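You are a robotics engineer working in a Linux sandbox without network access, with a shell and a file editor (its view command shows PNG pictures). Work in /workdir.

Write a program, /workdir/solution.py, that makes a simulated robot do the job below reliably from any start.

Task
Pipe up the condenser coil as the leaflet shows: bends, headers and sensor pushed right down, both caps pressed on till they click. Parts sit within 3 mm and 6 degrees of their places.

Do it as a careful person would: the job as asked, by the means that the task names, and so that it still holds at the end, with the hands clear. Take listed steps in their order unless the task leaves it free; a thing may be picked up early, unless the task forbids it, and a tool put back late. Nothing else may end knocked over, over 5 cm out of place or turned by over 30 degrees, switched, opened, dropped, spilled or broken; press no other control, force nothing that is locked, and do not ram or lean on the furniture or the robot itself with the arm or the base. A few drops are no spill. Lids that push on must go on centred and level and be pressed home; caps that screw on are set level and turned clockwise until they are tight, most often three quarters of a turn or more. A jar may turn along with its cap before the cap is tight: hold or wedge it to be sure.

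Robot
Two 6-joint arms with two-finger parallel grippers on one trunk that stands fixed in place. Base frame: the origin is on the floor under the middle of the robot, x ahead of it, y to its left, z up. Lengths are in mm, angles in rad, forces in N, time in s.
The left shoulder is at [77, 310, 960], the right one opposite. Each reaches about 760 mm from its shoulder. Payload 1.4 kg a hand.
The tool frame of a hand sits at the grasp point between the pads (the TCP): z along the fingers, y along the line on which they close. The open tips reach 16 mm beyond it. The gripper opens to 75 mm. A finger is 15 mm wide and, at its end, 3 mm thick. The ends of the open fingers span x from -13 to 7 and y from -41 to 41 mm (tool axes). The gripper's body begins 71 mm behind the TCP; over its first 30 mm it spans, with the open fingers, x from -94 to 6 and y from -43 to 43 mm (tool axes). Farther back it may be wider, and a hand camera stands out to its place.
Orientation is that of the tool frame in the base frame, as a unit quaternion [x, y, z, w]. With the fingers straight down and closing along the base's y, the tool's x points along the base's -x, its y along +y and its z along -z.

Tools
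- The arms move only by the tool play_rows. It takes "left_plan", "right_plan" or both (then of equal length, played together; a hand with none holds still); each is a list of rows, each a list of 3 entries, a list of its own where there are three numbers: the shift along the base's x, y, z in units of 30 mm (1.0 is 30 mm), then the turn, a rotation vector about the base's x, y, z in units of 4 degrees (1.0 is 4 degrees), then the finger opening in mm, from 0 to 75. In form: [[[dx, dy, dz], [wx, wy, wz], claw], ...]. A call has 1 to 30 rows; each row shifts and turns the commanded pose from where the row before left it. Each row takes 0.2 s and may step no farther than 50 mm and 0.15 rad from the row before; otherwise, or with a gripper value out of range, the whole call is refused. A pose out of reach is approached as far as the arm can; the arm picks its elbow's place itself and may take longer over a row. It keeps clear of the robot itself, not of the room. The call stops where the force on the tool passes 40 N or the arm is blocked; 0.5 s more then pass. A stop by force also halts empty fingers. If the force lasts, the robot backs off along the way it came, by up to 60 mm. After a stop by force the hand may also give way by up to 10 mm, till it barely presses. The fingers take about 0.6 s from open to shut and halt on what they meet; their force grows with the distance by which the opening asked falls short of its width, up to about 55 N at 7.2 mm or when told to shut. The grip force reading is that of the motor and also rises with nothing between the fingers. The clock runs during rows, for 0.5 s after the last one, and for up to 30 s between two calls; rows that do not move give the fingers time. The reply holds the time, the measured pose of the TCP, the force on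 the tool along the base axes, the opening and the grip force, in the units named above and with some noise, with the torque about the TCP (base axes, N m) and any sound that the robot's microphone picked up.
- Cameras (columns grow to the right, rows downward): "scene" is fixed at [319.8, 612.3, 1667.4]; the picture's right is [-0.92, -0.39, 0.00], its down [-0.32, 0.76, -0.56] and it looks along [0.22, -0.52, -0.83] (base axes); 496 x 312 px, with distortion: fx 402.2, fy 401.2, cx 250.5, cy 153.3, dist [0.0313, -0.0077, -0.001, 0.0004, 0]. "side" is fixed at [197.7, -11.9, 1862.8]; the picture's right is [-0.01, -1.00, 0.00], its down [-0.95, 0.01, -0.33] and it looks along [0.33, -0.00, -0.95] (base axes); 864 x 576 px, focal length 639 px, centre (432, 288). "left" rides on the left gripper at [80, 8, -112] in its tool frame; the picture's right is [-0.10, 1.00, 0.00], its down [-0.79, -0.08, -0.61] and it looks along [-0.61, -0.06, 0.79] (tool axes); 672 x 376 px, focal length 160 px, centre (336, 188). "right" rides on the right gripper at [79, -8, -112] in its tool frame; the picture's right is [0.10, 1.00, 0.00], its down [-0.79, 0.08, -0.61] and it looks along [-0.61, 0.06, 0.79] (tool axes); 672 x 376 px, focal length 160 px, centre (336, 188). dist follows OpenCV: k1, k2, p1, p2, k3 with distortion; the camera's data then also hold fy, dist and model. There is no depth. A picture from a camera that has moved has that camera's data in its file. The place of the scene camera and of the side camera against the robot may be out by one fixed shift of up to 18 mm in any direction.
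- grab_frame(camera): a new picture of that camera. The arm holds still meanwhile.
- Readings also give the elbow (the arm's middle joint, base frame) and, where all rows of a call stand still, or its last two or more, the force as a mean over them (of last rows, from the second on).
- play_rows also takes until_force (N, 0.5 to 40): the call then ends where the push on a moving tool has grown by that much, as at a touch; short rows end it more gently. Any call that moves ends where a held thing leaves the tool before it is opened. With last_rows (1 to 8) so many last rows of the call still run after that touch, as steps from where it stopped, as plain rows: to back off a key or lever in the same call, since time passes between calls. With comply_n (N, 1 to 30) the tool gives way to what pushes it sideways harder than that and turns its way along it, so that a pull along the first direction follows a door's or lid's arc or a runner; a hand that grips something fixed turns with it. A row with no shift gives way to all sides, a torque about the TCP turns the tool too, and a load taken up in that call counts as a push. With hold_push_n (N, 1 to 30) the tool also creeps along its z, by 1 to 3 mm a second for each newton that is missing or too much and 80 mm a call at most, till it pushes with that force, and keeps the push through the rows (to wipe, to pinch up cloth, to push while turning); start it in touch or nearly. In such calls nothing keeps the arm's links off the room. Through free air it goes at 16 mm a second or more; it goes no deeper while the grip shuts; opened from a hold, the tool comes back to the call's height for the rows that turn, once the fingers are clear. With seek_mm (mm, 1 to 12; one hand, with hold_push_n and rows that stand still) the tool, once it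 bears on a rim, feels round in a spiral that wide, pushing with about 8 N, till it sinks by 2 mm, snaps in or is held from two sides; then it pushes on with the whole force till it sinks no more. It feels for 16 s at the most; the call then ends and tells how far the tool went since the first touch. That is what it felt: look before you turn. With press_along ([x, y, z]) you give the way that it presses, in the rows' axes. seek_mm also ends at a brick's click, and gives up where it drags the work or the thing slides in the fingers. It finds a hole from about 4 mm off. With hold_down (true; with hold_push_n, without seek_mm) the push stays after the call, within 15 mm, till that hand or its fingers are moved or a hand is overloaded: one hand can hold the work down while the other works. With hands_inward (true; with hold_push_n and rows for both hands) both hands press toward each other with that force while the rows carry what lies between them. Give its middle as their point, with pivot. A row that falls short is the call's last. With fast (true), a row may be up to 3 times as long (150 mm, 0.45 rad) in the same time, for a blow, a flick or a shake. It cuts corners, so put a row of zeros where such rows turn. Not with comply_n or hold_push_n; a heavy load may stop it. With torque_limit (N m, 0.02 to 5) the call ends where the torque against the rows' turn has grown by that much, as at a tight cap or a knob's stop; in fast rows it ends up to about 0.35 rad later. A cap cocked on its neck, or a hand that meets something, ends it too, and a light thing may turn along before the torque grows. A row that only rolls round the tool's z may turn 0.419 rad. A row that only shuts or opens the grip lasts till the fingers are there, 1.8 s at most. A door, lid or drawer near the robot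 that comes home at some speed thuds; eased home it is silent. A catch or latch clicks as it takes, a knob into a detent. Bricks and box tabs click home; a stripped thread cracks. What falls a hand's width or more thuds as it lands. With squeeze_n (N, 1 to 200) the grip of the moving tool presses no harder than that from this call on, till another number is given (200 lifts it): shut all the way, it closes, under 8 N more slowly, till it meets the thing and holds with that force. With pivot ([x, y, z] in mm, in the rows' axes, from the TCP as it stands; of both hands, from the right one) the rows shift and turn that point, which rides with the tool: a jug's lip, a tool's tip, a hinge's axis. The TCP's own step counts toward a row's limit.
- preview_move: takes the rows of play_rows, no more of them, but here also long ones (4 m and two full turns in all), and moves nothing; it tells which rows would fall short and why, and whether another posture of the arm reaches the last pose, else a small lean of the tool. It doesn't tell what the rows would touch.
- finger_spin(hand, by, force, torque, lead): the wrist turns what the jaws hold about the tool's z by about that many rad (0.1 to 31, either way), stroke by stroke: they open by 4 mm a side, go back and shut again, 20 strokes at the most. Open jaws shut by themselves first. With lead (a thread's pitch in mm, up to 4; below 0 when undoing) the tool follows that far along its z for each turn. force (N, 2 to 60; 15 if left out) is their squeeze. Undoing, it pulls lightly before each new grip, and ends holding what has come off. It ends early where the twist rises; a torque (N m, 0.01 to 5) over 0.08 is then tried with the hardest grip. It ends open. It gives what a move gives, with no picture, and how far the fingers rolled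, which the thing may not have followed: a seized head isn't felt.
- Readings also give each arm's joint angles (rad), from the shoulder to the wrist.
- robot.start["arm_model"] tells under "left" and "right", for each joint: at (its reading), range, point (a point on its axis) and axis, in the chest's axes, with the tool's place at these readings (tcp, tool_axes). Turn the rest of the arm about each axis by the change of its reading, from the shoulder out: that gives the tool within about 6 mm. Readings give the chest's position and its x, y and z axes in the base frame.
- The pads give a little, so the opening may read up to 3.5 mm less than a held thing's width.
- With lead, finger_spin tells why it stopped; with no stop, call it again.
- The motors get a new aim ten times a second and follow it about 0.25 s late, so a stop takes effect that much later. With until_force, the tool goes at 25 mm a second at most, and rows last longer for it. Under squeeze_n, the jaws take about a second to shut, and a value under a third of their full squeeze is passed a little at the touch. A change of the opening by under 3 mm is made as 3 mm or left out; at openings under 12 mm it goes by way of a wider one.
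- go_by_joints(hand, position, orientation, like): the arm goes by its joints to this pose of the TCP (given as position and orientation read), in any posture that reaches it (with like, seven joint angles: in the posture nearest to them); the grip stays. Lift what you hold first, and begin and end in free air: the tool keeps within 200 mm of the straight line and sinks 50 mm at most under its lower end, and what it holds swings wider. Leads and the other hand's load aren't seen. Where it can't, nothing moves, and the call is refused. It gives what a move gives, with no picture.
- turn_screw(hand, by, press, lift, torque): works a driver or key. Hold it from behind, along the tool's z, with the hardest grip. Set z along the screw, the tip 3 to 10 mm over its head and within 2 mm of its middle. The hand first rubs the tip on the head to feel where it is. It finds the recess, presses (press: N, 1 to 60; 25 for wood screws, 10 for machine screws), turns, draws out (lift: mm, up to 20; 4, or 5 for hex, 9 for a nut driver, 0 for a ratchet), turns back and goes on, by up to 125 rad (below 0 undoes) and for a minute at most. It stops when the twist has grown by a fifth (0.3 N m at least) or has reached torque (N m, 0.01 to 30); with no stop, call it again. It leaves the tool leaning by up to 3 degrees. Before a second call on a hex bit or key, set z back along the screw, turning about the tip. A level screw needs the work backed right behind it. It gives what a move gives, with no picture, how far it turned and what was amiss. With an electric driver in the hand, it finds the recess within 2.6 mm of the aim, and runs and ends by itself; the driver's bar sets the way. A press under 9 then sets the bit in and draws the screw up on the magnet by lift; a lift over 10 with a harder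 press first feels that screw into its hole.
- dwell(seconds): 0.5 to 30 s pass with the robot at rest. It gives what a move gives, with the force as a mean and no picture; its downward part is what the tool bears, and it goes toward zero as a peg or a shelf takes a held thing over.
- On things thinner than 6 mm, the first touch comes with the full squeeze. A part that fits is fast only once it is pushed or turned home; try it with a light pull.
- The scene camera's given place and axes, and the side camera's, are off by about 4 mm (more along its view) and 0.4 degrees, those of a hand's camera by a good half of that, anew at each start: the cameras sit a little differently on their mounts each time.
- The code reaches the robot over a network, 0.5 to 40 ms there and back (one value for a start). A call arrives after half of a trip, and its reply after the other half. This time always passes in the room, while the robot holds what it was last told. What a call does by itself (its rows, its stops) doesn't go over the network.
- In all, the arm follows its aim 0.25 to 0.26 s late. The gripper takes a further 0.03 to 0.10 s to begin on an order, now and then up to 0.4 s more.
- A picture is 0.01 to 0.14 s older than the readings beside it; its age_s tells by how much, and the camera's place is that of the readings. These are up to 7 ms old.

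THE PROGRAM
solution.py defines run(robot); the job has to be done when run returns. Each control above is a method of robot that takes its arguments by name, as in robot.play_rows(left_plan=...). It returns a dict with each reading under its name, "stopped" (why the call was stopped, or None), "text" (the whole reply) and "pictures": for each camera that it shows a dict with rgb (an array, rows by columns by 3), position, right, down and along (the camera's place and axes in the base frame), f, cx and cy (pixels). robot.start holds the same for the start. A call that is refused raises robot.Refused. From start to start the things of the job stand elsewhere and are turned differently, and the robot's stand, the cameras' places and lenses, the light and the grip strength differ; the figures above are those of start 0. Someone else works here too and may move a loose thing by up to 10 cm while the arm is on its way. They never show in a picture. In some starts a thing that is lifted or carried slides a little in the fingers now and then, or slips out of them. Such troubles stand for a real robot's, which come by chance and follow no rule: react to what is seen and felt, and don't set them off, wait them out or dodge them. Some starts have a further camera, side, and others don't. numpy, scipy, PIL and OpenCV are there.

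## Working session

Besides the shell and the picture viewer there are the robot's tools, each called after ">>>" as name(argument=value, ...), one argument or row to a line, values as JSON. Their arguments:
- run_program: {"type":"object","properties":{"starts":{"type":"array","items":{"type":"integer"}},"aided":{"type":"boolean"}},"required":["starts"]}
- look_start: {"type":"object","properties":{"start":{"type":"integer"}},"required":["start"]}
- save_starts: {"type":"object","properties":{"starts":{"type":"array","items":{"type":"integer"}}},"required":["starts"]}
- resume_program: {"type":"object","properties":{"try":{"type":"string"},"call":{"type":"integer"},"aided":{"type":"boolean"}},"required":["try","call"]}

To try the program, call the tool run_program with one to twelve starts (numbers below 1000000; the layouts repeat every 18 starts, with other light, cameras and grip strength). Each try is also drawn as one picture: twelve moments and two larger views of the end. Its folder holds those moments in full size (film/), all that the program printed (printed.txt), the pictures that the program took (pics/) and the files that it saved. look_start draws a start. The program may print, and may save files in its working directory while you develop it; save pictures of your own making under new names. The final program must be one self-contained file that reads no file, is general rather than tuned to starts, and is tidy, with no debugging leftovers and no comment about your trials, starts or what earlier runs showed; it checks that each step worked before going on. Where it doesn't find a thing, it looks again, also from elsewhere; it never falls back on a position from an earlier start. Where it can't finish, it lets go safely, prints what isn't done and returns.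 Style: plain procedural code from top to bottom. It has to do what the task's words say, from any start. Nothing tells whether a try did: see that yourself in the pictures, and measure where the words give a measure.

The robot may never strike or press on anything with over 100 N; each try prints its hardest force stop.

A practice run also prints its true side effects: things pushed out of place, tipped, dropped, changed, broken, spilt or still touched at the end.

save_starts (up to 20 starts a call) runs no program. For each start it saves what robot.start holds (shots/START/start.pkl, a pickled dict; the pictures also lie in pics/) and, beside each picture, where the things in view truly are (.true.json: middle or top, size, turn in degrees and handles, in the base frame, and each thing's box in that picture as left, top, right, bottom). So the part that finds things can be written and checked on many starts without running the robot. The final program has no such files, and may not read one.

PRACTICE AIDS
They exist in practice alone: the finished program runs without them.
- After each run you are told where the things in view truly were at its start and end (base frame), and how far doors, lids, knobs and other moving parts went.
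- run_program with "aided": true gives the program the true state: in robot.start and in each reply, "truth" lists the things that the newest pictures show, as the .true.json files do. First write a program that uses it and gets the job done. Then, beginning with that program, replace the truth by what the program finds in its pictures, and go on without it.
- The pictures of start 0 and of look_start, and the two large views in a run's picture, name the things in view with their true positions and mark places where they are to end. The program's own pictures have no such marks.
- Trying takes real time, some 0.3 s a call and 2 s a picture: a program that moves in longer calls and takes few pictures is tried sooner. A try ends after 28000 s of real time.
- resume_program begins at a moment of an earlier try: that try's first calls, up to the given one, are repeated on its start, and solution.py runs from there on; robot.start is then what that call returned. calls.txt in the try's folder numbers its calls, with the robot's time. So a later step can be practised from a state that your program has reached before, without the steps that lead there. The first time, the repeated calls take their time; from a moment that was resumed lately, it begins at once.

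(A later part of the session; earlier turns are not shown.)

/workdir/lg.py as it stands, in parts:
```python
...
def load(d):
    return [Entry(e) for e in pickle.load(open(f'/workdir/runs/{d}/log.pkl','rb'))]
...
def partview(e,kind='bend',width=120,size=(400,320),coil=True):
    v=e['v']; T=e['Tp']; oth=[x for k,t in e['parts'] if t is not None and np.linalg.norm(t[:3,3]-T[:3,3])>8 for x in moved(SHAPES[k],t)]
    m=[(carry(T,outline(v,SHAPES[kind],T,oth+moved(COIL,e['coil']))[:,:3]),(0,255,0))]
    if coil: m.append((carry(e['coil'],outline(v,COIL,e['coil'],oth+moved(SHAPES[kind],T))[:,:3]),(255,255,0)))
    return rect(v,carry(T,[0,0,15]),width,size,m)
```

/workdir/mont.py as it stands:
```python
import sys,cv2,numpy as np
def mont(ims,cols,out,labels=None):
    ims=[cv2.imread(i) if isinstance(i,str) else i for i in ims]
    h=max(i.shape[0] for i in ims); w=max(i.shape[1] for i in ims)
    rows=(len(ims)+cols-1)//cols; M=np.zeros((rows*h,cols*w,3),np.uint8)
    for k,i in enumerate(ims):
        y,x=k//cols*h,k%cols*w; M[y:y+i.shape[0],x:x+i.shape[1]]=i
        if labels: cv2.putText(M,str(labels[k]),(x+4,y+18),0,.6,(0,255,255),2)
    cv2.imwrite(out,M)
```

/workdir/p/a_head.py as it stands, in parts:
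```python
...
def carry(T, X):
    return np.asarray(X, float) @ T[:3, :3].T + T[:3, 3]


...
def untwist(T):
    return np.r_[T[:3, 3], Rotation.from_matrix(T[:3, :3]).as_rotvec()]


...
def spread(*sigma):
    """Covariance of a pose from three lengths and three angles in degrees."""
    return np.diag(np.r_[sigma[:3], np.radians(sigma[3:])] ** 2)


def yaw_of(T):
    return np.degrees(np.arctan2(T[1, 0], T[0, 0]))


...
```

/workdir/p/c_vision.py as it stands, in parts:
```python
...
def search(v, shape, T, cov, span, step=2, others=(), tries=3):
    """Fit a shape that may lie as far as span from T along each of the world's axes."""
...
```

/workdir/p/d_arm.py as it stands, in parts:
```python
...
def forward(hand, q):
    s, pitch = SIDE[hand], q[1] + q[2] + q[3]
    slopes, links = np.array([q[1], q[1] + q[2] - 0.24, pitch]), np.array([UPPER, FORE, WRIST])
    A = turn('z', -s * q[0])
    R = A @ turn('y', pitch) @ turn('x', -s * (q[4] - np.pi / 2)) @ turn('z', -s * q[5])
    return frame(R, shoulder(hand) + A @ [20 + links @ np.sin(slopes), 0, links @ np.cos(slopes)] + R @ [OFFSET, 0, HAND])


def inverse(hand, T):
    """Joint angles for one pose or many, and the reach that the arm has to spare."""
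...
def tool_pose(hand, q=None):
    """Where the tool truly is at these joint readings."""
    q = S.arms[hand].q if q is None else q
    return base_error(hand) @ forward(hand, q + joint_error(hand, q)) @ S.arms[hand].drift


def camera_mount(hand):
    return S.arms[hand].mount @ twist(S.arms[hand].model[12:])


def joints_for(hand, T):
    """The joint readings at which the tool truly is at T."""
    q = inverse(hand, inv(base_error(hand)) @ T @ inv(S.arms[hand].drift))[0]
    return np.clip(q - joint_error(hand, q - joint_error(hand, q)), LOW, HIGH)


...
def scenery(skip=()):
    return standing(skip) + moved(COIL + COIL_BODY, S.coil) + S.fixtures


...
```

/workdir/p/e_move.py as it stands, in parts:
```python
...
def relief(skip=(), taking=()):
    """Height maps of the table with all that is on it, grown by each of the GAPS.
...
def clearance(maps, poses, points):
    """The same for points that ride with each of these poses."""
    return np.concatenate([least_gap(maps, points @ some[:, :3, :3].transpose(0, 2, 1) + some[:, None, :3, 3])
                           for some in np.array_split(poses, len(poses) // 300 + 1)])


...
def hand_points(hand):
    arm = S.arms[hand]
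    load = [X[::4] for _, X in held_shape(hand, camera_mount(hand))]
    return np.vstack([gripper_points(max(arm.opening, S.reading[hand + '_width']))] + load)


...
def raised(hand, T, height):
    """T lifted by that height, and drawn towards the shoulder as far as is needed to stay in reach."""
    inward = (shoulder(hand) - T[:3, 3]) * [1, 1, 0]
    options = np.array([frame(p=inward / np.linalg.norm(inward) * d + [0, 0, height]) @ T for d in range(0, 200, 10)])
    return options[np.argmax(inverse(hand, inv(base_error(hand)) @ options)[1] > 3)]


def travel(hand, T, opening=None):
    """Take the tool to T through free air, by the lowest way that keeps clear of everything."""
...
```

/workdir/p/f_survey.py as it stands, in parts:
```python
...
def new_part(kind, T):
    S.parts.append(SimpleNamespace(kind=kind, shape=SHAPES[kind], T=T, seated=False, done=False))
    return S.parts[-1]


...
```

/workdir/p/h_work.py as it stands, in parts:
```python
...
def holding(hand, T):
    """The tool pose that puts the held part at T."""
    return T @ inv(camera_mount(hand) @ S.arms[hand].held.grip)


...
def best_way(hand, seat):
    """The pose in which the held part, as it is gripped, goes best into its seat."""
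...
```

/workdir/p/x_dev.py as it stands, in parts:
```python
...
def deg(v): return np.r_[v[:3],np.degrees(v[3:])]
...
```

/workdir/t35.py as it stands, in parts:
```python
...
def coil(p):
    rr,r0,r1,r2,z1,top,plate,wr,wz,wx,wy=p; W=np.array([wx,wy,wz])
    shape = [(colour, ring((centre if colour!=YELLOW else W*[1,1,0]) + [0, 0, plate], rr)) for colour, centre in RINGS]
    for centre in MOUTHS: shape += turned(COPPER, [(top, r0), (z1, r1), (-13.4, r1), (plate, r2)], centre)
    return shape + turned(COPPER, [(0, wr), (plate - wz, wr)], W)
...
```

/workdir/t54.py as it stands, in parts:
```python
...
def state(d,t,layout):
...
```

>>> resume_program(
  try="043_start277",
  call=407,
)

```text
start 277: the program ran to its end; ended at 1275 s after 3 calls; force stops 1, the hardest at 40 N; side effects: coil outlet is still touched; picture: runs/044_start277/film.png
truly, at the start (base frame, mm): copper coil bend middle [483.0, 156.0, 766.0], turned 5.0 degrees; copper coil bend middle [487.0, 114.0, 766.0], turned 5.0 degrees; copper coil bend middle [490.0, 72.0, 766.0], turned 5.0 degrees; copper coil bend middle [494.0, 30.0, 766.0], turned 5.0 degrees; copper coil bend middle [497.0, -12.0, 766.0], turned 5.0 degrees; copper coil bend middle [501.0, -53.0, 766.0], turned 5.0 degrees; copper coil bend middle [504.0, -95.0, 766.0], turned 5.0 degrees; copper coil bend middle [507.0, -137.0, 766.0], turned 5.0 degrees; copper coil bend middle [511.0, -179.0, 766.0], turned 5.0 degrees; copper coil bend middle [514.0, -221.0, 766.0], turned 5.0 degrees; inlet header middle [599.0, 346.0, 793.0], turned 24.0 degrees; outlet header middle [742.0, -208.0, 793.0], turned -4.0 degrees; yellow coil sensor middle [555.0, -335.0, 767.0], turned 177.0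 degrees; red header cap middle [780.0, 398.0, 749.0], turned -163.0 degrees; blue header cap middle [741.0, -276.0, 749.0], turned -52.0 degrees; bend holder block middle [499.0, -32.0, 747.0], turned -85.0 degrees
truly, at the end (base frame, mm): copper coil bend middle [688.0, 136.0, 862.0], turned 91.0 degrees; copper coil bend middle [655.0, 117.0, 862.0], turned 90.0 degrees; copper coil bend middle [622.0, 136.0, 862.0], turned 90.0 degrees; copper coil bend middle [639.0, 184.0, 862.0], turned -30.0 degrees; copper coil bend middle [639.0, 31.0, 862.0], turned -30.0 degrees; copper coil bend middle [672.0, -83.0, 862.0], turned 30.0 degrees; copper coil bend middle [672.0, 69.0, 862.0], turned 30.0 degrees; copper coil bend middle [622.0, -17.0, 862.0], turned -90.0 degrees; copper coil bend middle [655.0, -36.0, 862.0], turned -89.0 degrees; copper coil bend middle [688.0, -17.0, 862.0], turned -90.0 degrees; inlet header middle [688.0, 116.0, 889.0], turned 90.0 degrees; outlet header middle [654.0, -110.0, 876.0], turned -45.0 degrees; yellow coil sensor middle [555.0, -335.0, 767.0], turned 177.0 degrees; red header cap middle [727.0, 387.0, 749.0], turned -138.0 degrees; blue header cap middle [741.0, -276.0, 749.0], turned -52.0 degrees; header holder block middle [735.0, -208.0, 747.0], turned -94.0 degrees
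time: 1274.7
left_position: [337.7, 370.3, 1022.6]
left_orientation: [-0.008, 0.996, -0.031, 0.087]
left_contact_force: [-0.8, -0.2, -0.6]
left_torque: [0.0, 0.03, -0.04]
left_width: 31.0
left_finger_force: 0.0
left_joint angles: [-0.272, 0.089, 0.0, 1.548, 1.353, 1.464, -0.25]
left_elbow: [102.0, 312.0, 1223.0]
right_position: [673.7, -100.8, 933.4]
right_orientation: [-0.151, 0.907, 0.099, 0.381]
right_contact_force: [7.6, 2.6, 0.1]
right_torque: [-0.04, 0.07, -0.01]
right_width: 11.6
right_finger_force: 50.8
right_joint angles: [0.29, 1.108, 0.0, 0.49, 0.738, 1.478, 0.0]
right_elbow: [304.9, -226.9, 1078.1]
right joints allow a turn about the tool's z of: [2.094, -2.094]
chest position: [-0.0, 0.0, 960.1]
chest axes: [[1.0, 0.0001, 0.0], [-0.0001, 1.0, 0.0], [0.0, 0.0, 1.0]]
stops so far: 1, the hardest at 40 N
stopped in row 13 (right hand): the force on the tool passed its limit at 40 N (the readings are from after the stop); the commanded pose is now the measured one
```

```bash
cd /workdir; cat > t61.py <<'E'
from lg import *
import builtins
print=builtins.print
ims=[];names=[]
for e in load('043_start260'):
    if e['tag']=='pre' and 903<e['time']<1040 and e['kind']!='bend':
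        S.coil=e['coil']; S.fixtures=e['fixtures']; S.parts=[]
        for k,T in e['parts']:
            if T is not None and k!=e['kind']: new_part(k,T)
        v=e['v']; T=e['Tp']; sh=SHAPES[e['kind']]
        f0=fit([v],sh,T,spread(1,1,1,.3,.3,.5),(2,1.5,1.5),scenery())
        t=time.time(); f=search(v,sh,T,spread(6,6,4,3,3,3),(12,12,6),others=scenery()); t=time.time()-t
        g=fit([v],sh,T,spread(6,6,4,3,3,3),(12,10,8,6,4,3,2,1.5,1.5),scenery())
        print(e['time'],round(f0.score,2),'|',round(f.score,2),deg(untwist(inv(T)@f.T)),'%.1fs'%t,'|',round(g.score,2),deg(untwist(inv(T)@g.T)),g.T[:3,3])
        e['Tp']=g.T; ims.append(partview(e,e['kind'],260,(450,360),False)); names.append('%.0f'%e['time'])
mont(ims,4,'v/a.png',names)
E
python3 t61.py
```

```text
914.7 0.82 | 0.81 [ 0.88  0.63  0.33  0.2  -0.1   0.19] 0.2s | 0.82 [ 0.91  0.63  0.35  0.18 -0.09  0.18] [791.15 341.55 746.27]
920.9 0.79 | 0.8 [-0.15 -0.12  0.12 -0.21  0.17 -0.06] 0.2s | 0.8 [-0.14 -0.12  0.13 -0.21  0.17 -0.05] [791.33 342.87 743.62]
926.9 0.56 | 0.78 [-5.26 -2.6   0.53 -0.13  0.02 -0.16] 0.2s | 0.79 [-5.26 -2.61  0.53 -0.12  0.02 -0.16] [798.66 342.88 742.85]
938.8 0.4 | 0.73 [-6.47 -3.05  0.79  0.14 -0.11 -0.27] 0.2s | 0.73 [-6.54 -3.14  0.83  0.12 -0.12 -0.3 ] [801.63 342.27 742.61]
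945.4 0.03 | 0.33 [-9.16 -8.48 -6.05  5.48 -0.82 -3.17] 0.2s | 0.33 [-9.33 -8.7  -6.02  5.46 -0.84 -3.32] [805.45 347.88 735.93]
1029.2 0.54 | 0.54 [ 0.04  3.84  0.13  3.64 -0.09  0.09] 0.2s | 0.83 [ 0.25 17.27  2.55 16.65 -0.   -0.14] [794.03 340.63 746.95]
1035.7 0.31 | 0.76 [-6.99 16.02  2.56 16.44  0.1  -0.01] 0.2s | 0.34 [ 1.48 11.35  0.91  9.17 -0.02 -1.65] [797.   347.82 742.46]
```

```bash
cd /workdir; cat > t59.py <<'E'
from t54 import *
import lg
for e in load('043_start260'):
    if e['tag']=='pre' and 903<e['time']<1040 and e['kind']!='bend': print(e['time'],[(a['name'][:8],a['centre'],a['yaw'],a['tilt']) for a in e['truth'] if 'inlet' in a['name'] or 'header holder' in a['name']])
jobs=state('043_start277',1250,7)
L=load('043_start277'); e=[e for e in L if e['time']>1280][0]; pre=[x for x in L if x['tag']=='pre'][-1]
for h in SIDE: S.arms[h].model=e['models'][h]
S.fixtures=e['fixtures']; hand='right'
p=[p for p in S.parts if p.kind=='outlet header'][0]
arm=S.arms[hand]; p.grip=inv(e['T'])@e['Tp']; p.T=None; arm.held=p; arm.opening=0; S.reading['right_width']=11.6
arm.q=joints_for(hand,raised(hand,holding(hand,pre['Tp']),40)); arm.command=forward(hand,arm.q)
target=best_way(hand,jobs[11].seat); print(target[:3,3],yaw_of(target),S.coil[:3,3])
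def fake(hand,joints,opening=None,**o):
    maps=relief()
    for k,q in enumerate(joints):
        T=tool_pose(hand,q); P=T@camera_mount(hand)@p.grip
        print(k+1,np.degrees(q).round(1),T[:3,3].round(),inverse(hand,forward(hand,q))[1].round(1),carry(P,[[76,0,0],[-76,0,0]]).round().ravel(),carry(T,LENS).round(),clearance(maps,T[None],hand_points(hand)))
travel.__globals__['play']=fake
travel(hand,raised(hand,holding(hand,target),47.5))
E
python3 t59.py
```

```text
914.7 [('inlet he', [774.0, 341.0, 793.0], -15.0, 0), ('header h', [774.0, 341.0, 747.0], -105.0, 0)]
920.9 [('inlet he', [774.0, 341.0, 793.0], -15.0, 0), ('header h', [774.0, 341.0, 747.0], -105.0, 0)]
926.9 [('inlet he', [774.0, 341.0, 793.0], -15.0, 0), ('header h', [774.0, 341.0, 747.0], -105.0, 0)]
938.8 [('inlet he', [775.0, 341.0, 793.0], -15.0, 0), ('header h', [774.0, 341.0, 747.0], -105.0, 0)]
945.4 [('inlet he', [782.0, 352.0, 792.0], -15.0, 17), ('header h', [778.0, 340.0, 747.0], -105.0, 0)]
1029.2 [('inlet he', [782.0, 352.0, 792.0], -15.0, 17), ('header h', [778.0, 340.0, 747.0], -105.0, 0)]
1035.7 [('inlet he', [782.0, 352.0, 792.0], -15.0, 17), ('header h', [778.0, 340.0, 747.0], -105.0, 0)]
[624.25  -1.38 840.99] 89.9256359865065 [657.32  46.2  853.49]
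1 [ -4.2  70.1  37.7  10.6  33.8 -29.8] [ 740. -224.  889.] 11.2 [ 670. -209.  807.  822. -220.  807.] [ 665. -332.  849.] [12.]
2 [ -4.2  67.8  36.9  13.7  33.8 -29.8] [ 736. -225.  912.] 10.5 [ 667. -209.  830.  818. -220.  830.] [ 661. -333.  872.] [12.]
3 [ -4.2  65.6  36.2  16.8  33.7 -29.9] [ 732. -225.  936.] 9.8 [ 662. -210.  853.  814. -220.  853.] [ 657. -333.  895.] [12.]
4 [ -1.7  64.5  36.   19.   40.1 -25.7] [ 731. -207.  936.] 9.7 [ 656. -189.  858.  806. -210.  847.] [ 646. -310.  904.] [12.]
5 [  0.9  63.5  35.7  21.3  46.5 -21.5] [ 728. -190.  936.] 9.5 [ 650. -168.  864.  797. -201.  843.] [ 633. -287.  913.] [12.]
6 [  3.5  62.5  35.5  23.5  52.9 -17.3] [ 724. -174.  937.] 9.3 [ 644. -147.  869.  786. -192.  840.] [ 621. -264.  922.] [12.]
7 [  6.   61.5  35.3  25.7  59.3 -13.1] [ 719. -159.  939.] 9.1 [ 637. -127.  875.  773. -184.  839.] [ 608. -240.  932.] [12.]
8 [ 8.6 60.5 35.1 28.  65.7 -8.9] [ 712. -145.  942.] 8.9 [ 630. -107.  880.  759. -177.  840.] [ 595. -217.  942.] [12.]
9 [11.2 59.5 34.9 30.2 72.1 -4.7] [ 704. -131.  945.] 8.8 [ 623.  -89.  886.  745. -169.  843.] [ 581. -193.  952.] [12.]
10 [13.7 58.5 34.7 32.4 78.5 -0.5] [ 695. -119.  950.] 8.6 [ 617.  -71.  892.  729. -163.  847.] [ 568. -170.  962.] [12.]
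11 [16.3 57.4 34.5 34.7 84.9  3.7] [ 686. -107.  955.] 8.4 [ 610.  -54.  897.  713. -157.  853.] [ 555. -147.  971.] [12.]
12 [18.9 56.4 34.3 36.9 91.4  7.9] [675. -97. 961.] 8.3 [ 604.  -39.  903.  697. -151.  861.] [ 542. -124.  979.] [12.]
13 [21.4 55.4 34.1 39.1 97.8 12. ] [664. -87. 969.] 8.1 [ 598.  -25.  909.  681. -146.  870.] [ 529. -103.  988.] [12.]
14 [ 24.   54.4  33.9  41.4 104.2  16.2] [653. -79. 977.] 7.9 [ 592.  -12.  915.  666. -141.  880.] [516. -82. 995.] [12.]
15 [ 26.6  53.4  33.7  43.6 110.6  20.4] [640. -71. 987.] 7.8 [ 587.   -1.  922.  650. -136.  892.] [ 504.  -62. 1002.] [12.]
16 [ 29.1  52.4  33.5  45.9 117.   24.6] [628. -64. 998.] 7.6 [ 582.    8.  930.  635. -132.  904.] [ 492.  -44. 1009.] [12.]
17 [ 31.7  51.4  33.3  48.1 123.4  28.8] [ 615.  -57. 1010.] 7.5 [ 577.   16.  939.  620. -129.  919.] [ 481.  -27. 1016.] [12.]
18 [ 34.3  50.4  33.1  50.3 129.8  33. ] [ 601.  -52. 1024.] 7.3 [ 573.   22.  949.  606. -125.  934.] [ 470.  -12. 1022.] [12.]
19 [ 36.9  49.3  32.8  52.6 136.2  37.2] [ 588.  -47. 1039.] 7.1 [ 568.   27.  961.  592. -123.  951.] [ 459.    1. 1028.] [12.]
20 [ 39.4  48.3  32.6  54.8 142.6  41.4] [ 573.  -42. 1055.] 7.0 [ 564.   31.  975.  579. -120.  969.] [ 449.   13. 1035.] [12.]
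21 [ 42.   47.3  32.4  57.  149.   45.6] [ 559.  -38. 1072.] 6.8 [ 559.   34.  991.  566. -118.  988.] [ 440.   24. 1042.] [12.]
22 [ 44.6  46.3  32.2  59.3 155.4  49.8] [ 544.  -34. 1091.] 6.7 [ 554.   36. 1008.  554. -116. 1008.] [ 431.   33. 1050.] [12.]
23 [ 44.2  49.6  31.8  55.7 155.1  49. ] [ 558.  -25. 1068.] 6.4 [ 568.   45.  986.  568. -107.  986.] [ 445.   42. 1028.] [12.]
24 [ 43.8  52.9  31.4  52.1 154.9  48.3] [ 571.  -18. 1045.] 6.1 [581.  53. 963. 581. -99. 963.] [ 458.   50. 1004.] [12.]
25 [ 43.4  56.2  31.   48.5 154.7  47.5] [ 583.  -11. 1021.] 5.8 [594.  60. 938. 593. -92. 938.] [470.  56. 980.] [12.]
26 [ 43.   59.5  30.6  44.9 154.4  46.8] [595.  -5. 996.] 5.6 [605.  65. 914. 605. -87. 914.] [482.  62. 956.] [12.]
27 [ 42.8  61.5  30.4  42.8 154.3  46.4] [601.  -2. 981.] 5.4 [611.  68. 899. 611. -84. 899.] [488.  65. 941.] [12.]
28 [ 42.7  62.5  30.3  41.7 154.2  46.1] [604.  -1. 973.] 5.3 [615.  69. 891. 614. -83. 891.] [491.  66. 933.] [12.]
29 [ 42.6  62.8  30.2  41.3 154.2  46.1] [605.  -1. 971.] 5.3 [616.  70. 888. 615. -82. 888.] [492.  67. 930.] [12.]
30 [ 42.6  62.8  30.2  41.3 154.2  46.1] [605.  -1. 971.] 5.3 [616.  70. 888. 615. -82. 888.] [492.  67. 930.] [12.]
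31 [ 42.6  62.8  30.2  41.3 154.2  46.1] [605.  -1. 971.] 5.3 [616.  70. 888. 615. -82. 888.] [492.  67. 930.] [12.]
32 [ 42.6  62.8  30.2  41.3 154.2  46.1] [605.  -1. 971.] 5.3 [616.  70. 888. 615. -82. 888.] [492.  67. 930.] [12.]
```

```bash
cd /workdir; ls; wc -l p/*.py; cp -r p p_old10
```

```text
__pycache__
coil0.json
crop.py
dev0.py
e1.py
e2.py
e3.py
e4.py
e5.py
e6.py
ed.py
kin0.py
ld.py
lg.py
mk.sh
mock.py
mont.py
notes.txt
p
p_old5
p_old6
p_old7
p_old8
p_old9
pics
pl.py
plot.py
runs
shots
shp.py
solution.py
src
start0
t1.py
t10.py
t11.py
t12.py
t13.py
t14.py
t15.py
t16.py
t17.py
t18.py
t19.py
t2.py
t20.py
t21.py
t22.py
t23.py
t24.py
t25.py
t26.py
t27.py
t28.py
t29.py
t3.py
t30.py
t31.py
t32.py
t33.py
t34.py
t35.py
t36.py
t37.py
t38.py
t39.py
t4.py
t40.py
t41.py
t42.py
t43.py
t44.py
t45.py
t46.py
t47.py
t48.py
t49.py
t5.py
t50.py
t51.py
t52.py
t53.py
t54.py
t55.py
t56.py
t57.py
t58.py
t59.py
t6.py
t60.py
t61.py
t7.py
t8.py
t9.py
v
    82 p/a_head.py
    89 p/b_shapes.py
   188 p/c_vision.py
   217 p/d_arm.py
   194 p/e_move.py
   303 p/f_survey.py
   215 p/g_grasp.py
   354 p/h_work.py
   101 p/i_rake.py
   161 p/k_job.py
   112 p/x1.py
     2 p/x10.py
    20 p/x11.py
     1 p/x11a.py
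    27 p/x12.py
    21 p/x2.py
    52 p/x3.py
    58 p/x4.py
    21 p/x5.py
    65 p/x6.py
    10 p/x7.py
    12 p/x8.py
    33 p/x9.py
     1 p/x9a.py
    19 p/x_dev.py
    25 p/x_lib.py
  2383 total
```

```bash
cd /workdir; cat p/a_head.py p/b_shapes.py p/c_vision.py
```

```text
"""Pipe up the condenser coil: bends, headers, caps and sensor, in the leaflet's order.

Lengths are in mm and poses are 4x4 matrices. Everything is reckoned in a world frame that is tied to the
coil: each hand picture that shows the coil also refines a model of how that arm differs from its readings.
"""
from types import SimpleNamespace

import cv2
import numpy as np
from scipy import ndimage
from scipy.spatial.transform import Rotation

S = SimpleNamespace()  # the robot, its last readings, the arms' state and the things found


class Trouble(Exception):
    """A step did not work, so things have to be looked at afresh."""


# ---------------------------------------------------------------- poses

def frame(R=np.eye(3), p=(0, 0, 0)):
    T = np.eye(4)
    T[:3, :3], T[:3, 3] = R, p
    return T


def turn(axis, angle):
    c, s = np.cos(angle), np.sin(angle)
    rows = {'x': [[1, 0, 0], [0, c, -s], [0, s, c]], 'y': [[c, 0, s], [0, 1, 0], [-s, 0, c]],
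            'z': [[c, -s, 0], [s, c, 0], [0, 0, 1]]}
    return np.array(rows[axis])


def at(x, y, z, yaw=0):
    return frame(turn('z', np.radians(yaw)), (x, y, z))


def up(z):
    return frame(p=(0, 0, z))


def inv(T):
    return frame(T[:3, :3].T, -T[:3, :3].T @ T[:3, 3])


def carry(T, X):
    return np.asarray(X, float) @ T[:3, :3].T + T[:3, 3]


def twist(v):
    return frame(Rotation.from_rotvec(v[3:]).as_matrix(), v[:3])


def untwist(T):
    return np.r_[T[:3, 3], Rotation.from_matrix(T[:3, :3]).as_rotvec()]


def adjoint(T):
    """Turns a small twist in the axes of T into the same motion in the axes that T is given in."""
    R = T[:3, :3]
    return np.block([[R, np.cross(T[:3, 3], R.T).T], [np.zeros((3, 3)), R]])


def spread(*sigma):
    """Covariance of a pose from three lengths and three angles in degrees."""
    return np.diag(np.r_[sigma[:3], np.radians(sigma[3:])] ** 2)


def yaw_of(T):
    return np.degrees(np.arctan2(T[1, 0], T[0, 0]))


def leaning(T, angle):
    """T leant towards the robot about its own origin."""
    return frame(turn('y', np.radians(-angle)) @ T[:3, :3], T[:3, 3])


def lean_of(T):
    return np.degrees(np.arccos(np.clip(T[2, 2], -1, 1)))


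# ---------------------------------------------------------------- shapes: lists of (colour, corners of a convex piece)

GREY, COPPER, RED, BLUE, YELLOW, BLACK, SLATE, HIDDEN = range(8)
COLOUR = np.array([[150, 150, 146], [150, 98, 58], [165, 42, 42], [45, 95, 175], [190, 175, 30],
                   [50, 50, 50], [75, 90, 110], [60, 60, 60]], float)
TABLE, MOUTH, BLOCK = 740.0, 853.5, 755.0  # heights of the table, the coil's tube mouths and the holders
PITCH, ROW, PLATE = 38.1, 33.0, -17.9
MOUTHS = np.array([[(1 - row) * ROW, (3.75 - col - (row == 1) / 2) * PITCH, 0] for row in range(3) for col in range(8)])
WELL = np.array([30.1, -167.0, 5.2])
RINGS = [(RED, MOUTHS[0]), (RED, MOUTHS[4]), (BLUE, MOUTHS[19]), (BLUE, MOUTHS[23]), (YELLOW, WELL * [1, 1, 0])]


def ring(centre, radius, axis=(0, 0, 1), n=28):
    axis = np.array(axis, float)
    u = np.cross(axis, [0, 1, 0] if abs(axis[1]) < 0.9 else [1, 0, 0])
    u /= np.linalg.norm(u)
    t = np.arange(n) * 2 * np.pi / n
    return np.add(centre, 1.004 * radius * (np.outer(np.cos(t), u) + np.outer(np.sin(t), np.cross(axis, u))))


def loft(colour, sections):
    return [(colour, np.vstack(pair)) for pair in zip(sections, sections[1:])]


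def turned(colour, profile, origin=(0, 0, 0), axis=(0, 0, 1)):
    return loft(colour, [ring(np.add(origin, np.multiply(axis, z)), r, axis) for z, r in profile])


def box(colour, low, high):
    return [(colour, np.array([[x, y, z] for x in (low[0], high[0]) for y in (low[1], high[1])
                               for z in (low[2], high[2])], float))]


def moved(shape, T):
    return [(colour, carry(T, X)) for colour, X in shape]


def coil_shape():
    shape = [(colour, ring(centre + [0, 0, PLATE], 13.3)) for colour, centre in RINGS]
    for centre in MOUTHS:
        shape += turned(COPPER, [(0, 8.55), (-2.8, 7.12), (-13.4, 7.12), (PLATE, 6.05)], centre)
    return shape + turned(COPPER, [(0, 5.4), (PLATE - WELL[2], 5.4)], WELL)


def bend_shape():
    r, half, straight = 6.0, PITCH / 2, 17.6
    arc = [ring((half * np.cos(a), 0, straight + half * np.sin(a)), r, (-np.sin(a), 0, np.cos(a)))
           for a in np.linspace(0, np.pi, 13)]
    return loft(COPPER, [ring((half, 0, 0), r)] + arc + [ring((-half, 0, 0), r)])


def header_shape(colour, r, stub):
    shape = turned(COPPER, [(60, stub), (75, stub), (95, stub)])
    for s in (1, -1):
        shape += turned(COPPER, [(1.1, 6.05), (15, 6.05), (35, 6.05), (60, 6.05)], (s * 2 * PITCH, 0, 0))
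        for paint, stations in ((COPPER, (0, 13, 27.3)), (colour, (27.3, 42, 57.1)), (COPPER, (57.1, 72, 88.8))):
            shape += turned(paint, [(s * x, r) for x in stations], (0, 0, 60), (1, 0, 0))
    return shape


FINGER = np.array([[16, 3, -8, 3.5, 3], [0, 4.4, -21, 5.6, 5.5], [-28, 6, -43, 14, 10], [-52, 7, -69, 24, 16],
                   [-60, 7, -94, 26, 16]])  # z, front x, back x, thickness at the front and at the back


def gripper_shape(opening):
    y = opening / 2
    shape = box(HIDDEN, (-94, -43, -90), (6, 43, -60)) + box(HIDDEN, (-100, -y - 30, -62), (6, y + 30, -51))
    for s in (1, -1):
        shape += loft(BLACK, [np.array([[f, s * y, z], [f, s * (y + t), z], [b, s * (y + u), z], [b, s * y, z]])
                              for z, f, b, t, u in FINGER[:4]])
    return shape + turned(HIDDEN, [(-85, 30), (-150, 30)], (-44, 0, 0))


COIL = coil_shape()
COIL_BODY = [piece for x, y, z in ((53, 183, PLATE), (66, 203, -77), (68, 217, -103))
             for piece in box(GREY, (-x, -y, TABLE - MOUTH), (x, y, z))]
LEAFLET = box(GREY, (135, -200, TABLE - MOUTH), (400, 235, 100))
CAPS = {'inlet header': 'red cap', 'outlet header': 'blue cap'}
SHAPES = {
    'bend': bend_shape(),
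    'inlet header': header_shape(RED, 9.25, 7.6),
    'outlet header': header_shape(BLUE, 7.7, 5.95),
    'red cap': turned(RED, [(0, 11), (17.2, 10), (18, 9.2)]),
    'blue cap': turned(BLUE, [(0, 9.3), (17.2, 8.3), (18, 7.5)]),
    'sensor': (turned(GREY, [(0, 3), (24.9, 3)]) + turned(YELLOW, [(24.9, 6.2), (26.2, 7.55), (45.4, 7.55), (46.7, 6.2)])
               + turned(BLACK, [(46.7, 4.7), (53.1, 4.7), (53.7, 4.1)])),
}


# ---------------------------------------------------------------- fitting shapes to pictures

SWELL = 0.3  # how far, in pixels, blur and shading may shift all of an outline outwards or inwards


def view(picture):
    U, _, V = np.linalg.svd(np.array([picture['right'], picture['down'], picture['along']]).T)
    return SimpleNamespace(T=frame(U @ V, picture['position']), rgb=np.array(picture['rgb']), blind=[],
                           f=np.array([picture['f'], picture.get('fy', picture['f'])]), dist=picture.get('dist'),
                           c=np.array([picture['cx'], picture['cy']]) - 0.5)


def pixels(v, X):
    """Where points given in the camera's axes appear in its picture."""
    x = X[..., :2] / np.maximum(X[..., 2:], 1.0)
    if v.dist is not None:
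        k1, k2, p1, p2, k3 = v.dist
        a, b, r = x[..., 0], x[..., 1], np.minimum((x * x).sum(-1), 2)
        g = 1 + k1 * r + k2 * r ** 2 + k3 * r ** 3
        x = np.stack([a * g + 2 * p1 * a * b + p2 * (r + 2 * a * a), b * g + p1 * (r + 2 * b * b) + 2 * p2 * a * b], -1)
    return x * v.f + v.c


def sample(image, uv):
    flat = uv.reshape(-1, uv.shape[-2], 2).astype(np.float32)
    parts = [cv2.remap(image, flat[k:k + 30000], None, cv2.INTER_LINEAR, borderMode=cv2.BORDER_REPLICATE)
             for k in range(0, len(flat), 30000)]
    return np.concatenate(parts).reshape(uv.shape[:-1] + image.shape[2:])


def paint(v, shape, T, others, fine):
    """A map of the colour expected at each pixel (plus 16 on the shape itself), and the shape's piece outlines."""
    h, w = v.rgb.shape[:2]
    pieces, own = [*shape, *others, *v.blind], len(shape)
    ends = np.cumsum([0] + [len(X) for _, X in pieces])
    X = np.vstack([X for _, X in pieces])
    W = np.vstack([carry(T, X[:ends[own]]), X[ends[own]:]])
    C = carry(inv(v.T), W)
    uv = pixels(v, C)
    low, high = (pick.reduceat(np.c_[uv, C[:, 2], W[:, 2]], ends[:-1]) for pick in (np.minimum, np.maximum))
    first, last = np.maximum(low[:own, :2].min(0) - 4, 0), np.minimum(high[:own, :2].max(0) + 4, (w, h))
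    shown = (low[:, 2] > 12) & (high[:, :2] > first).all(1) & (low[:, :2] < last).all(1)
    beneath = (high[:, 3] - low[:, 3] < 1e-6) | (high[:, 3] < min(low[:own, 3].min(), v.T[2, 3]))
    depth = np.linalg.norm(np.add.reduceat(C, ends[:-1]), axis=1) / np.diff(ends) + 1000 * beneath
    label, hulls = np.zeros((h * fine, w * fine), np.uint8), []
    for k in sorted(np.flatnonzero(shown), key=lambda k: -depth[k]):
        colour, rim = pieces[k][0], ends[k] + cv2.convexHull(uv[ends[k]:ends[k + 1]].astype(np.float32), returnPoints=False)[:, 0]
        cv2.fillConvexPoly(label, np.round(((uv[rim] + 0.5) * fine - 0.5) * 16).astype(np.int32), int(colour + 16 * (k < own)), 8, 4)
        if k < own and colour != GREY:
            hulls.append((colour, X[rim], uv[rim]))
    return label, hulls


def outline(v, shape, T, others=(), fine=3):
    """Visible edge points, one to a pixel: rows of point (3), pixel (2), normal (2), colour inside and outside."""
    label, hulls = paint(v, shape, T, others, fine)
    rows = [np.zeros((0, 8))]
    for colour, X, uv in hulls:
        side = np.roll(uv, -1, 0) - uv
        length = np.hypot(*side.T) + 1e-9
        run = np.r_[0, np.cumsum(length)]
        t = np.arange(0.5, run[-1], 1.0)
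        k = np.searchsorted(run, t) - 1
        a = ((t - run[k]) / length[k])[:, None]
        rows.append(np.c_[X[k] * (1 - a) + np.roll(X, -1, 0)[k] * a, uv[k] + side[k] * a,
                          side[k, 1] / length[k], -side[k, 0] / length[k], np.full(len(k), colour)])
    o = np.vstack(rows)
    o = o[((o[:, 3:5] > 4) & (o[:, 3:5] < np.array(v.rgb.shape[1::-1]) - 5)).all(1)]
    steps = np.array([-1.6, -0.6, 0.7, 1.5, 2.3])[:, None, None]
    across = ((o[:, 3:5] + steps * o[:, 5:7] + 0.5) * fine).astype(int)
    seen = label[across[..., 1], across[..., 0]]
    beyond = seen[2] % 16
    clean = (seen[:2] == o[:, 7] + 16).all(0) & (seen[2:] % 16 == beyond).all(0) & (beyond != o[:, 7]) & (beyond != HIDDEN)
    sunk = (beyond == SLATE) & (carry(T, o[:, :3])[:, 2] < BLOCK + 0.5)
    return np.c_[o, beyond][clean & ~sunk]


def contrast(o):
    """The change of hue expected across each edge point, or of brightness where the hue is alike.

    Against the pale background brightness counts a little too, as the rim of a shiny part is often dark.
    """
    step = COLOUR[o[:, 7].astype(int)] - COLOUR[o[:, 8].astype(int)]
    hue = step - step.mean(1, keepdims=True)
    size = np.linalg.norm(hue, axis=1, keepdims=True)
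    return np.where(size > 35, hue / np.maximum(size, 1) - 0.08 * (o[:, 8:] == GREY), np.sign(step.mean(1, keepdims=True)) / 4)


def edges(v, o, reach):
    """How far along its normal each edge point truly lies, and how strong the edge is there."""
    d = np.arange(-reach - 1, reach + 1.01, 0.5)
    spots = (o[:, None, 3:5] + d[:, None] * o[:, None, 5:7]).astype(np.float32)
    profile = cv2.remap(v.rgb.astype(np.float32), spots, None, cv2.INTER_CUBIC, borderMode=cv2.BORDER_REPLICATE)
    g = np.einsum('nkc,nc->nk', profile[:, :-2] - profile[:, 2:], contrast(o))
    k = np.argmax(g[:, 1:-1] * np.exp(-0.5 * (d[2:-2] / reach) ** 2), 1) + 1
    a, b, c = (g[np.arange(len(g)), k + step] for step in (-1, 0, 1))
    return d[k + 1] + 0.25 * np.clip((a - c) / np.minimum(a - 2 * b + c, -1e-6), -2, 2), b


def edge_motion(v, T, o):
    """How each edge point moves along its normal with a twist of the shape, and with a swelling of the outline."""
    A = inv(v.T) @ T
    C, n = carry(A, o[:, :3]), o[:, 5:7] * v.f
    g = np.c_[n / C[:, 2:], -(n * C[:, :2]).sum(1) / C[:, 2] ** 2] @ A[:3, :3]
    return np.c_[g, np.cross(o[:, :3], g), np.ones(len(o))]


def fit(views, shape, T, cov, reaches=(4, 3, 2, 1.5, 1.5), others=(), expected=None):
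    """Refine a pose from its outlines. cov is the doubt about the expected pose (T if none), in the shape's axes."""
    expected = T if expected is None else expected
    prior = np.zeros((7, 7))
    prior[:6, :6], prior[6, 6] = np.linalg.inv(cov), 1 / SWELL ** 2
    for reach in reaches:
        seen = [(v, o) for v, o in ((v, outline(v, shape, T, others)) for v in views) if len(o)]
        if not seen:
            return SimpleNamespace(T=expected, cov=cov, score=0.0, count=0, points=0)
        d, strength = np.hstack([edges(v, o, reach) for v, o in seen])
        J = np.vstack([edge_motion(v, T, o) for v, o in seen])
        x, x0 = np.zeros(7), np.r_[untwist(inv(T) @ expected), 0]
        for _ in range(5):
            w = np.clip((strength - 2) / 8, 0, 1) / (1 + ((d - J @ x) / (reach / 5)) ** 2) * 2 / reach ** 2
            H = J.T @ (J * w[:, None]) + prior
            x = np.linalg.solve(H, J.T @ (w * d) + prior @ x0)
        T = T @ twist(x[:6])
    good = (abs(d - J @ x) < 0.6) & (strength > 4)
    return SimpleNamespace(T=T, cov=np.linalg.inv(H)[:6, :6], score=good.mean(), count=good.sum(), points=len(good))


def grid(span, step):
    axes = [np.arange(-(s // step), s // step + 1) * step for s in span]
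    return np.stack(np.meshgrid(*axes), -1).reshape(-1, len(span))


def search(v, shape, T, cov, span, step=2, others=(), tries=3):
    """Fit a shape that may lie as far as span from T along each of the world's axes."""
    o = outline(v, shape, T, others)
    if len(o) < 10:
        return fit([v], shape, T, cov, others=others)
    o = o[::max(1, len(o) // 200)]
    shifts, soft, n = grid(span, step) @ T[:3, :3], cv2.GaussianBlur(v.rgb.astype(np.float32), (0, 0), 1.5), 1.5 * o[:, 5:7]
    uv = pixels(v, carry(inv(v.T) @ T, o[:, :3] + shifts[:, None]))
    merit = np.clip(((sample(soft, uv - n) - sample(soft, uv + n)) * contrast(o)).sum(2), -20, 20).mean(1)
    fits = []
    for _ in range(tries):
        best = shifts[merit.argmax()]
        merit[np.linalg.norm(shifts - best, axis=1) < 2.5 * step] = -99
        fits.append(fit([v], shape, T @ frame(p=best), cov, (4, 3, 3, 2, 1.5, 1.5), others, T))
    return max(fits, key=worth)


def worth(f):
    return f.count * f.score


def hue(rgb):
    return 3 * (rgb - rgb.mean(-1, keepdims=True)) / (rgb.sum(-1, keepdims=True) + 30)


def likeness(v, colour):
    """For each pixel, how much it looks like that colour (0 to 1)."""
    if not hasattr(v, 'like'):
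        h = cv2.GaussianBlur(hue(v.rgb.astype(np.float32)), (0, 0), 0.6)
        h -= np.median(h[::4, ::4].reshape(-1, 3), 0)
        size, v.like = np.linalg.norm(h, axis=-1), {}
        for c in (COPPER, RED, BLUE, YELLOW, SLATE):
            ideal = hue(COLOUR[c]).astype(np.float32)
            full = np.linalg.norm(ideal)
            angle = np.arccos(np.clip(h @ ideal / (size + 1e-6) / full, -1, 1))
            vivid = np.clip(size / full * 2.5 - 0.3, 0, 1) * (np.clip(size / full * 4 - 1.4, 0, 1) if c == BLUE else 1)
            v.like[c] = (255 * vivid * np.exp(-0.5 * (angle / 0.27) ** 2)).astype(np.uint8)
        v.like[GREY] = 255 - np.max([v.like[c] for c in (COPPER, RED, BLUE, YELLOW)], 0)
    return v.like[colour] / np.float32(255)


def spot_coil(v, centre, span, yaws):
    """A rough pose of the coil, from where its mouths and its five coloured rings match the picture."""
    marks = [(COPPER, m + [0, 0, -5]) for m in MOUTHS] + [(GREY, m + [0, PITCH / 2, -12]) for m in MOUTHS]
    marks += [(colour, p) for colour, c in RINGS for p in ring(c + [0, 0, PLATE], 10.5, n=10)]
    colours, points = np.array([m[0] for m in marks]), np.array([m[1] for m in marks])
    images, found = {c: likeness(v, c) for c in set(colours)}, []
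    for yaw in yaws:
        for places in np.array_split(centre + grid(span, 3), 12):
            uv = pixels(v, carry(inv(v.T), places[:, None] + carry(at(0, 0, 0, yaw), points)))
            merit = sum(sample(image, uv[:, colours == c]).sum(1) for c, image in images.items())
            found.append((merit.max(), at(*places[merit.argmax()], yaw)))
    return max(found, key=lambda f: f[0])[1]
```

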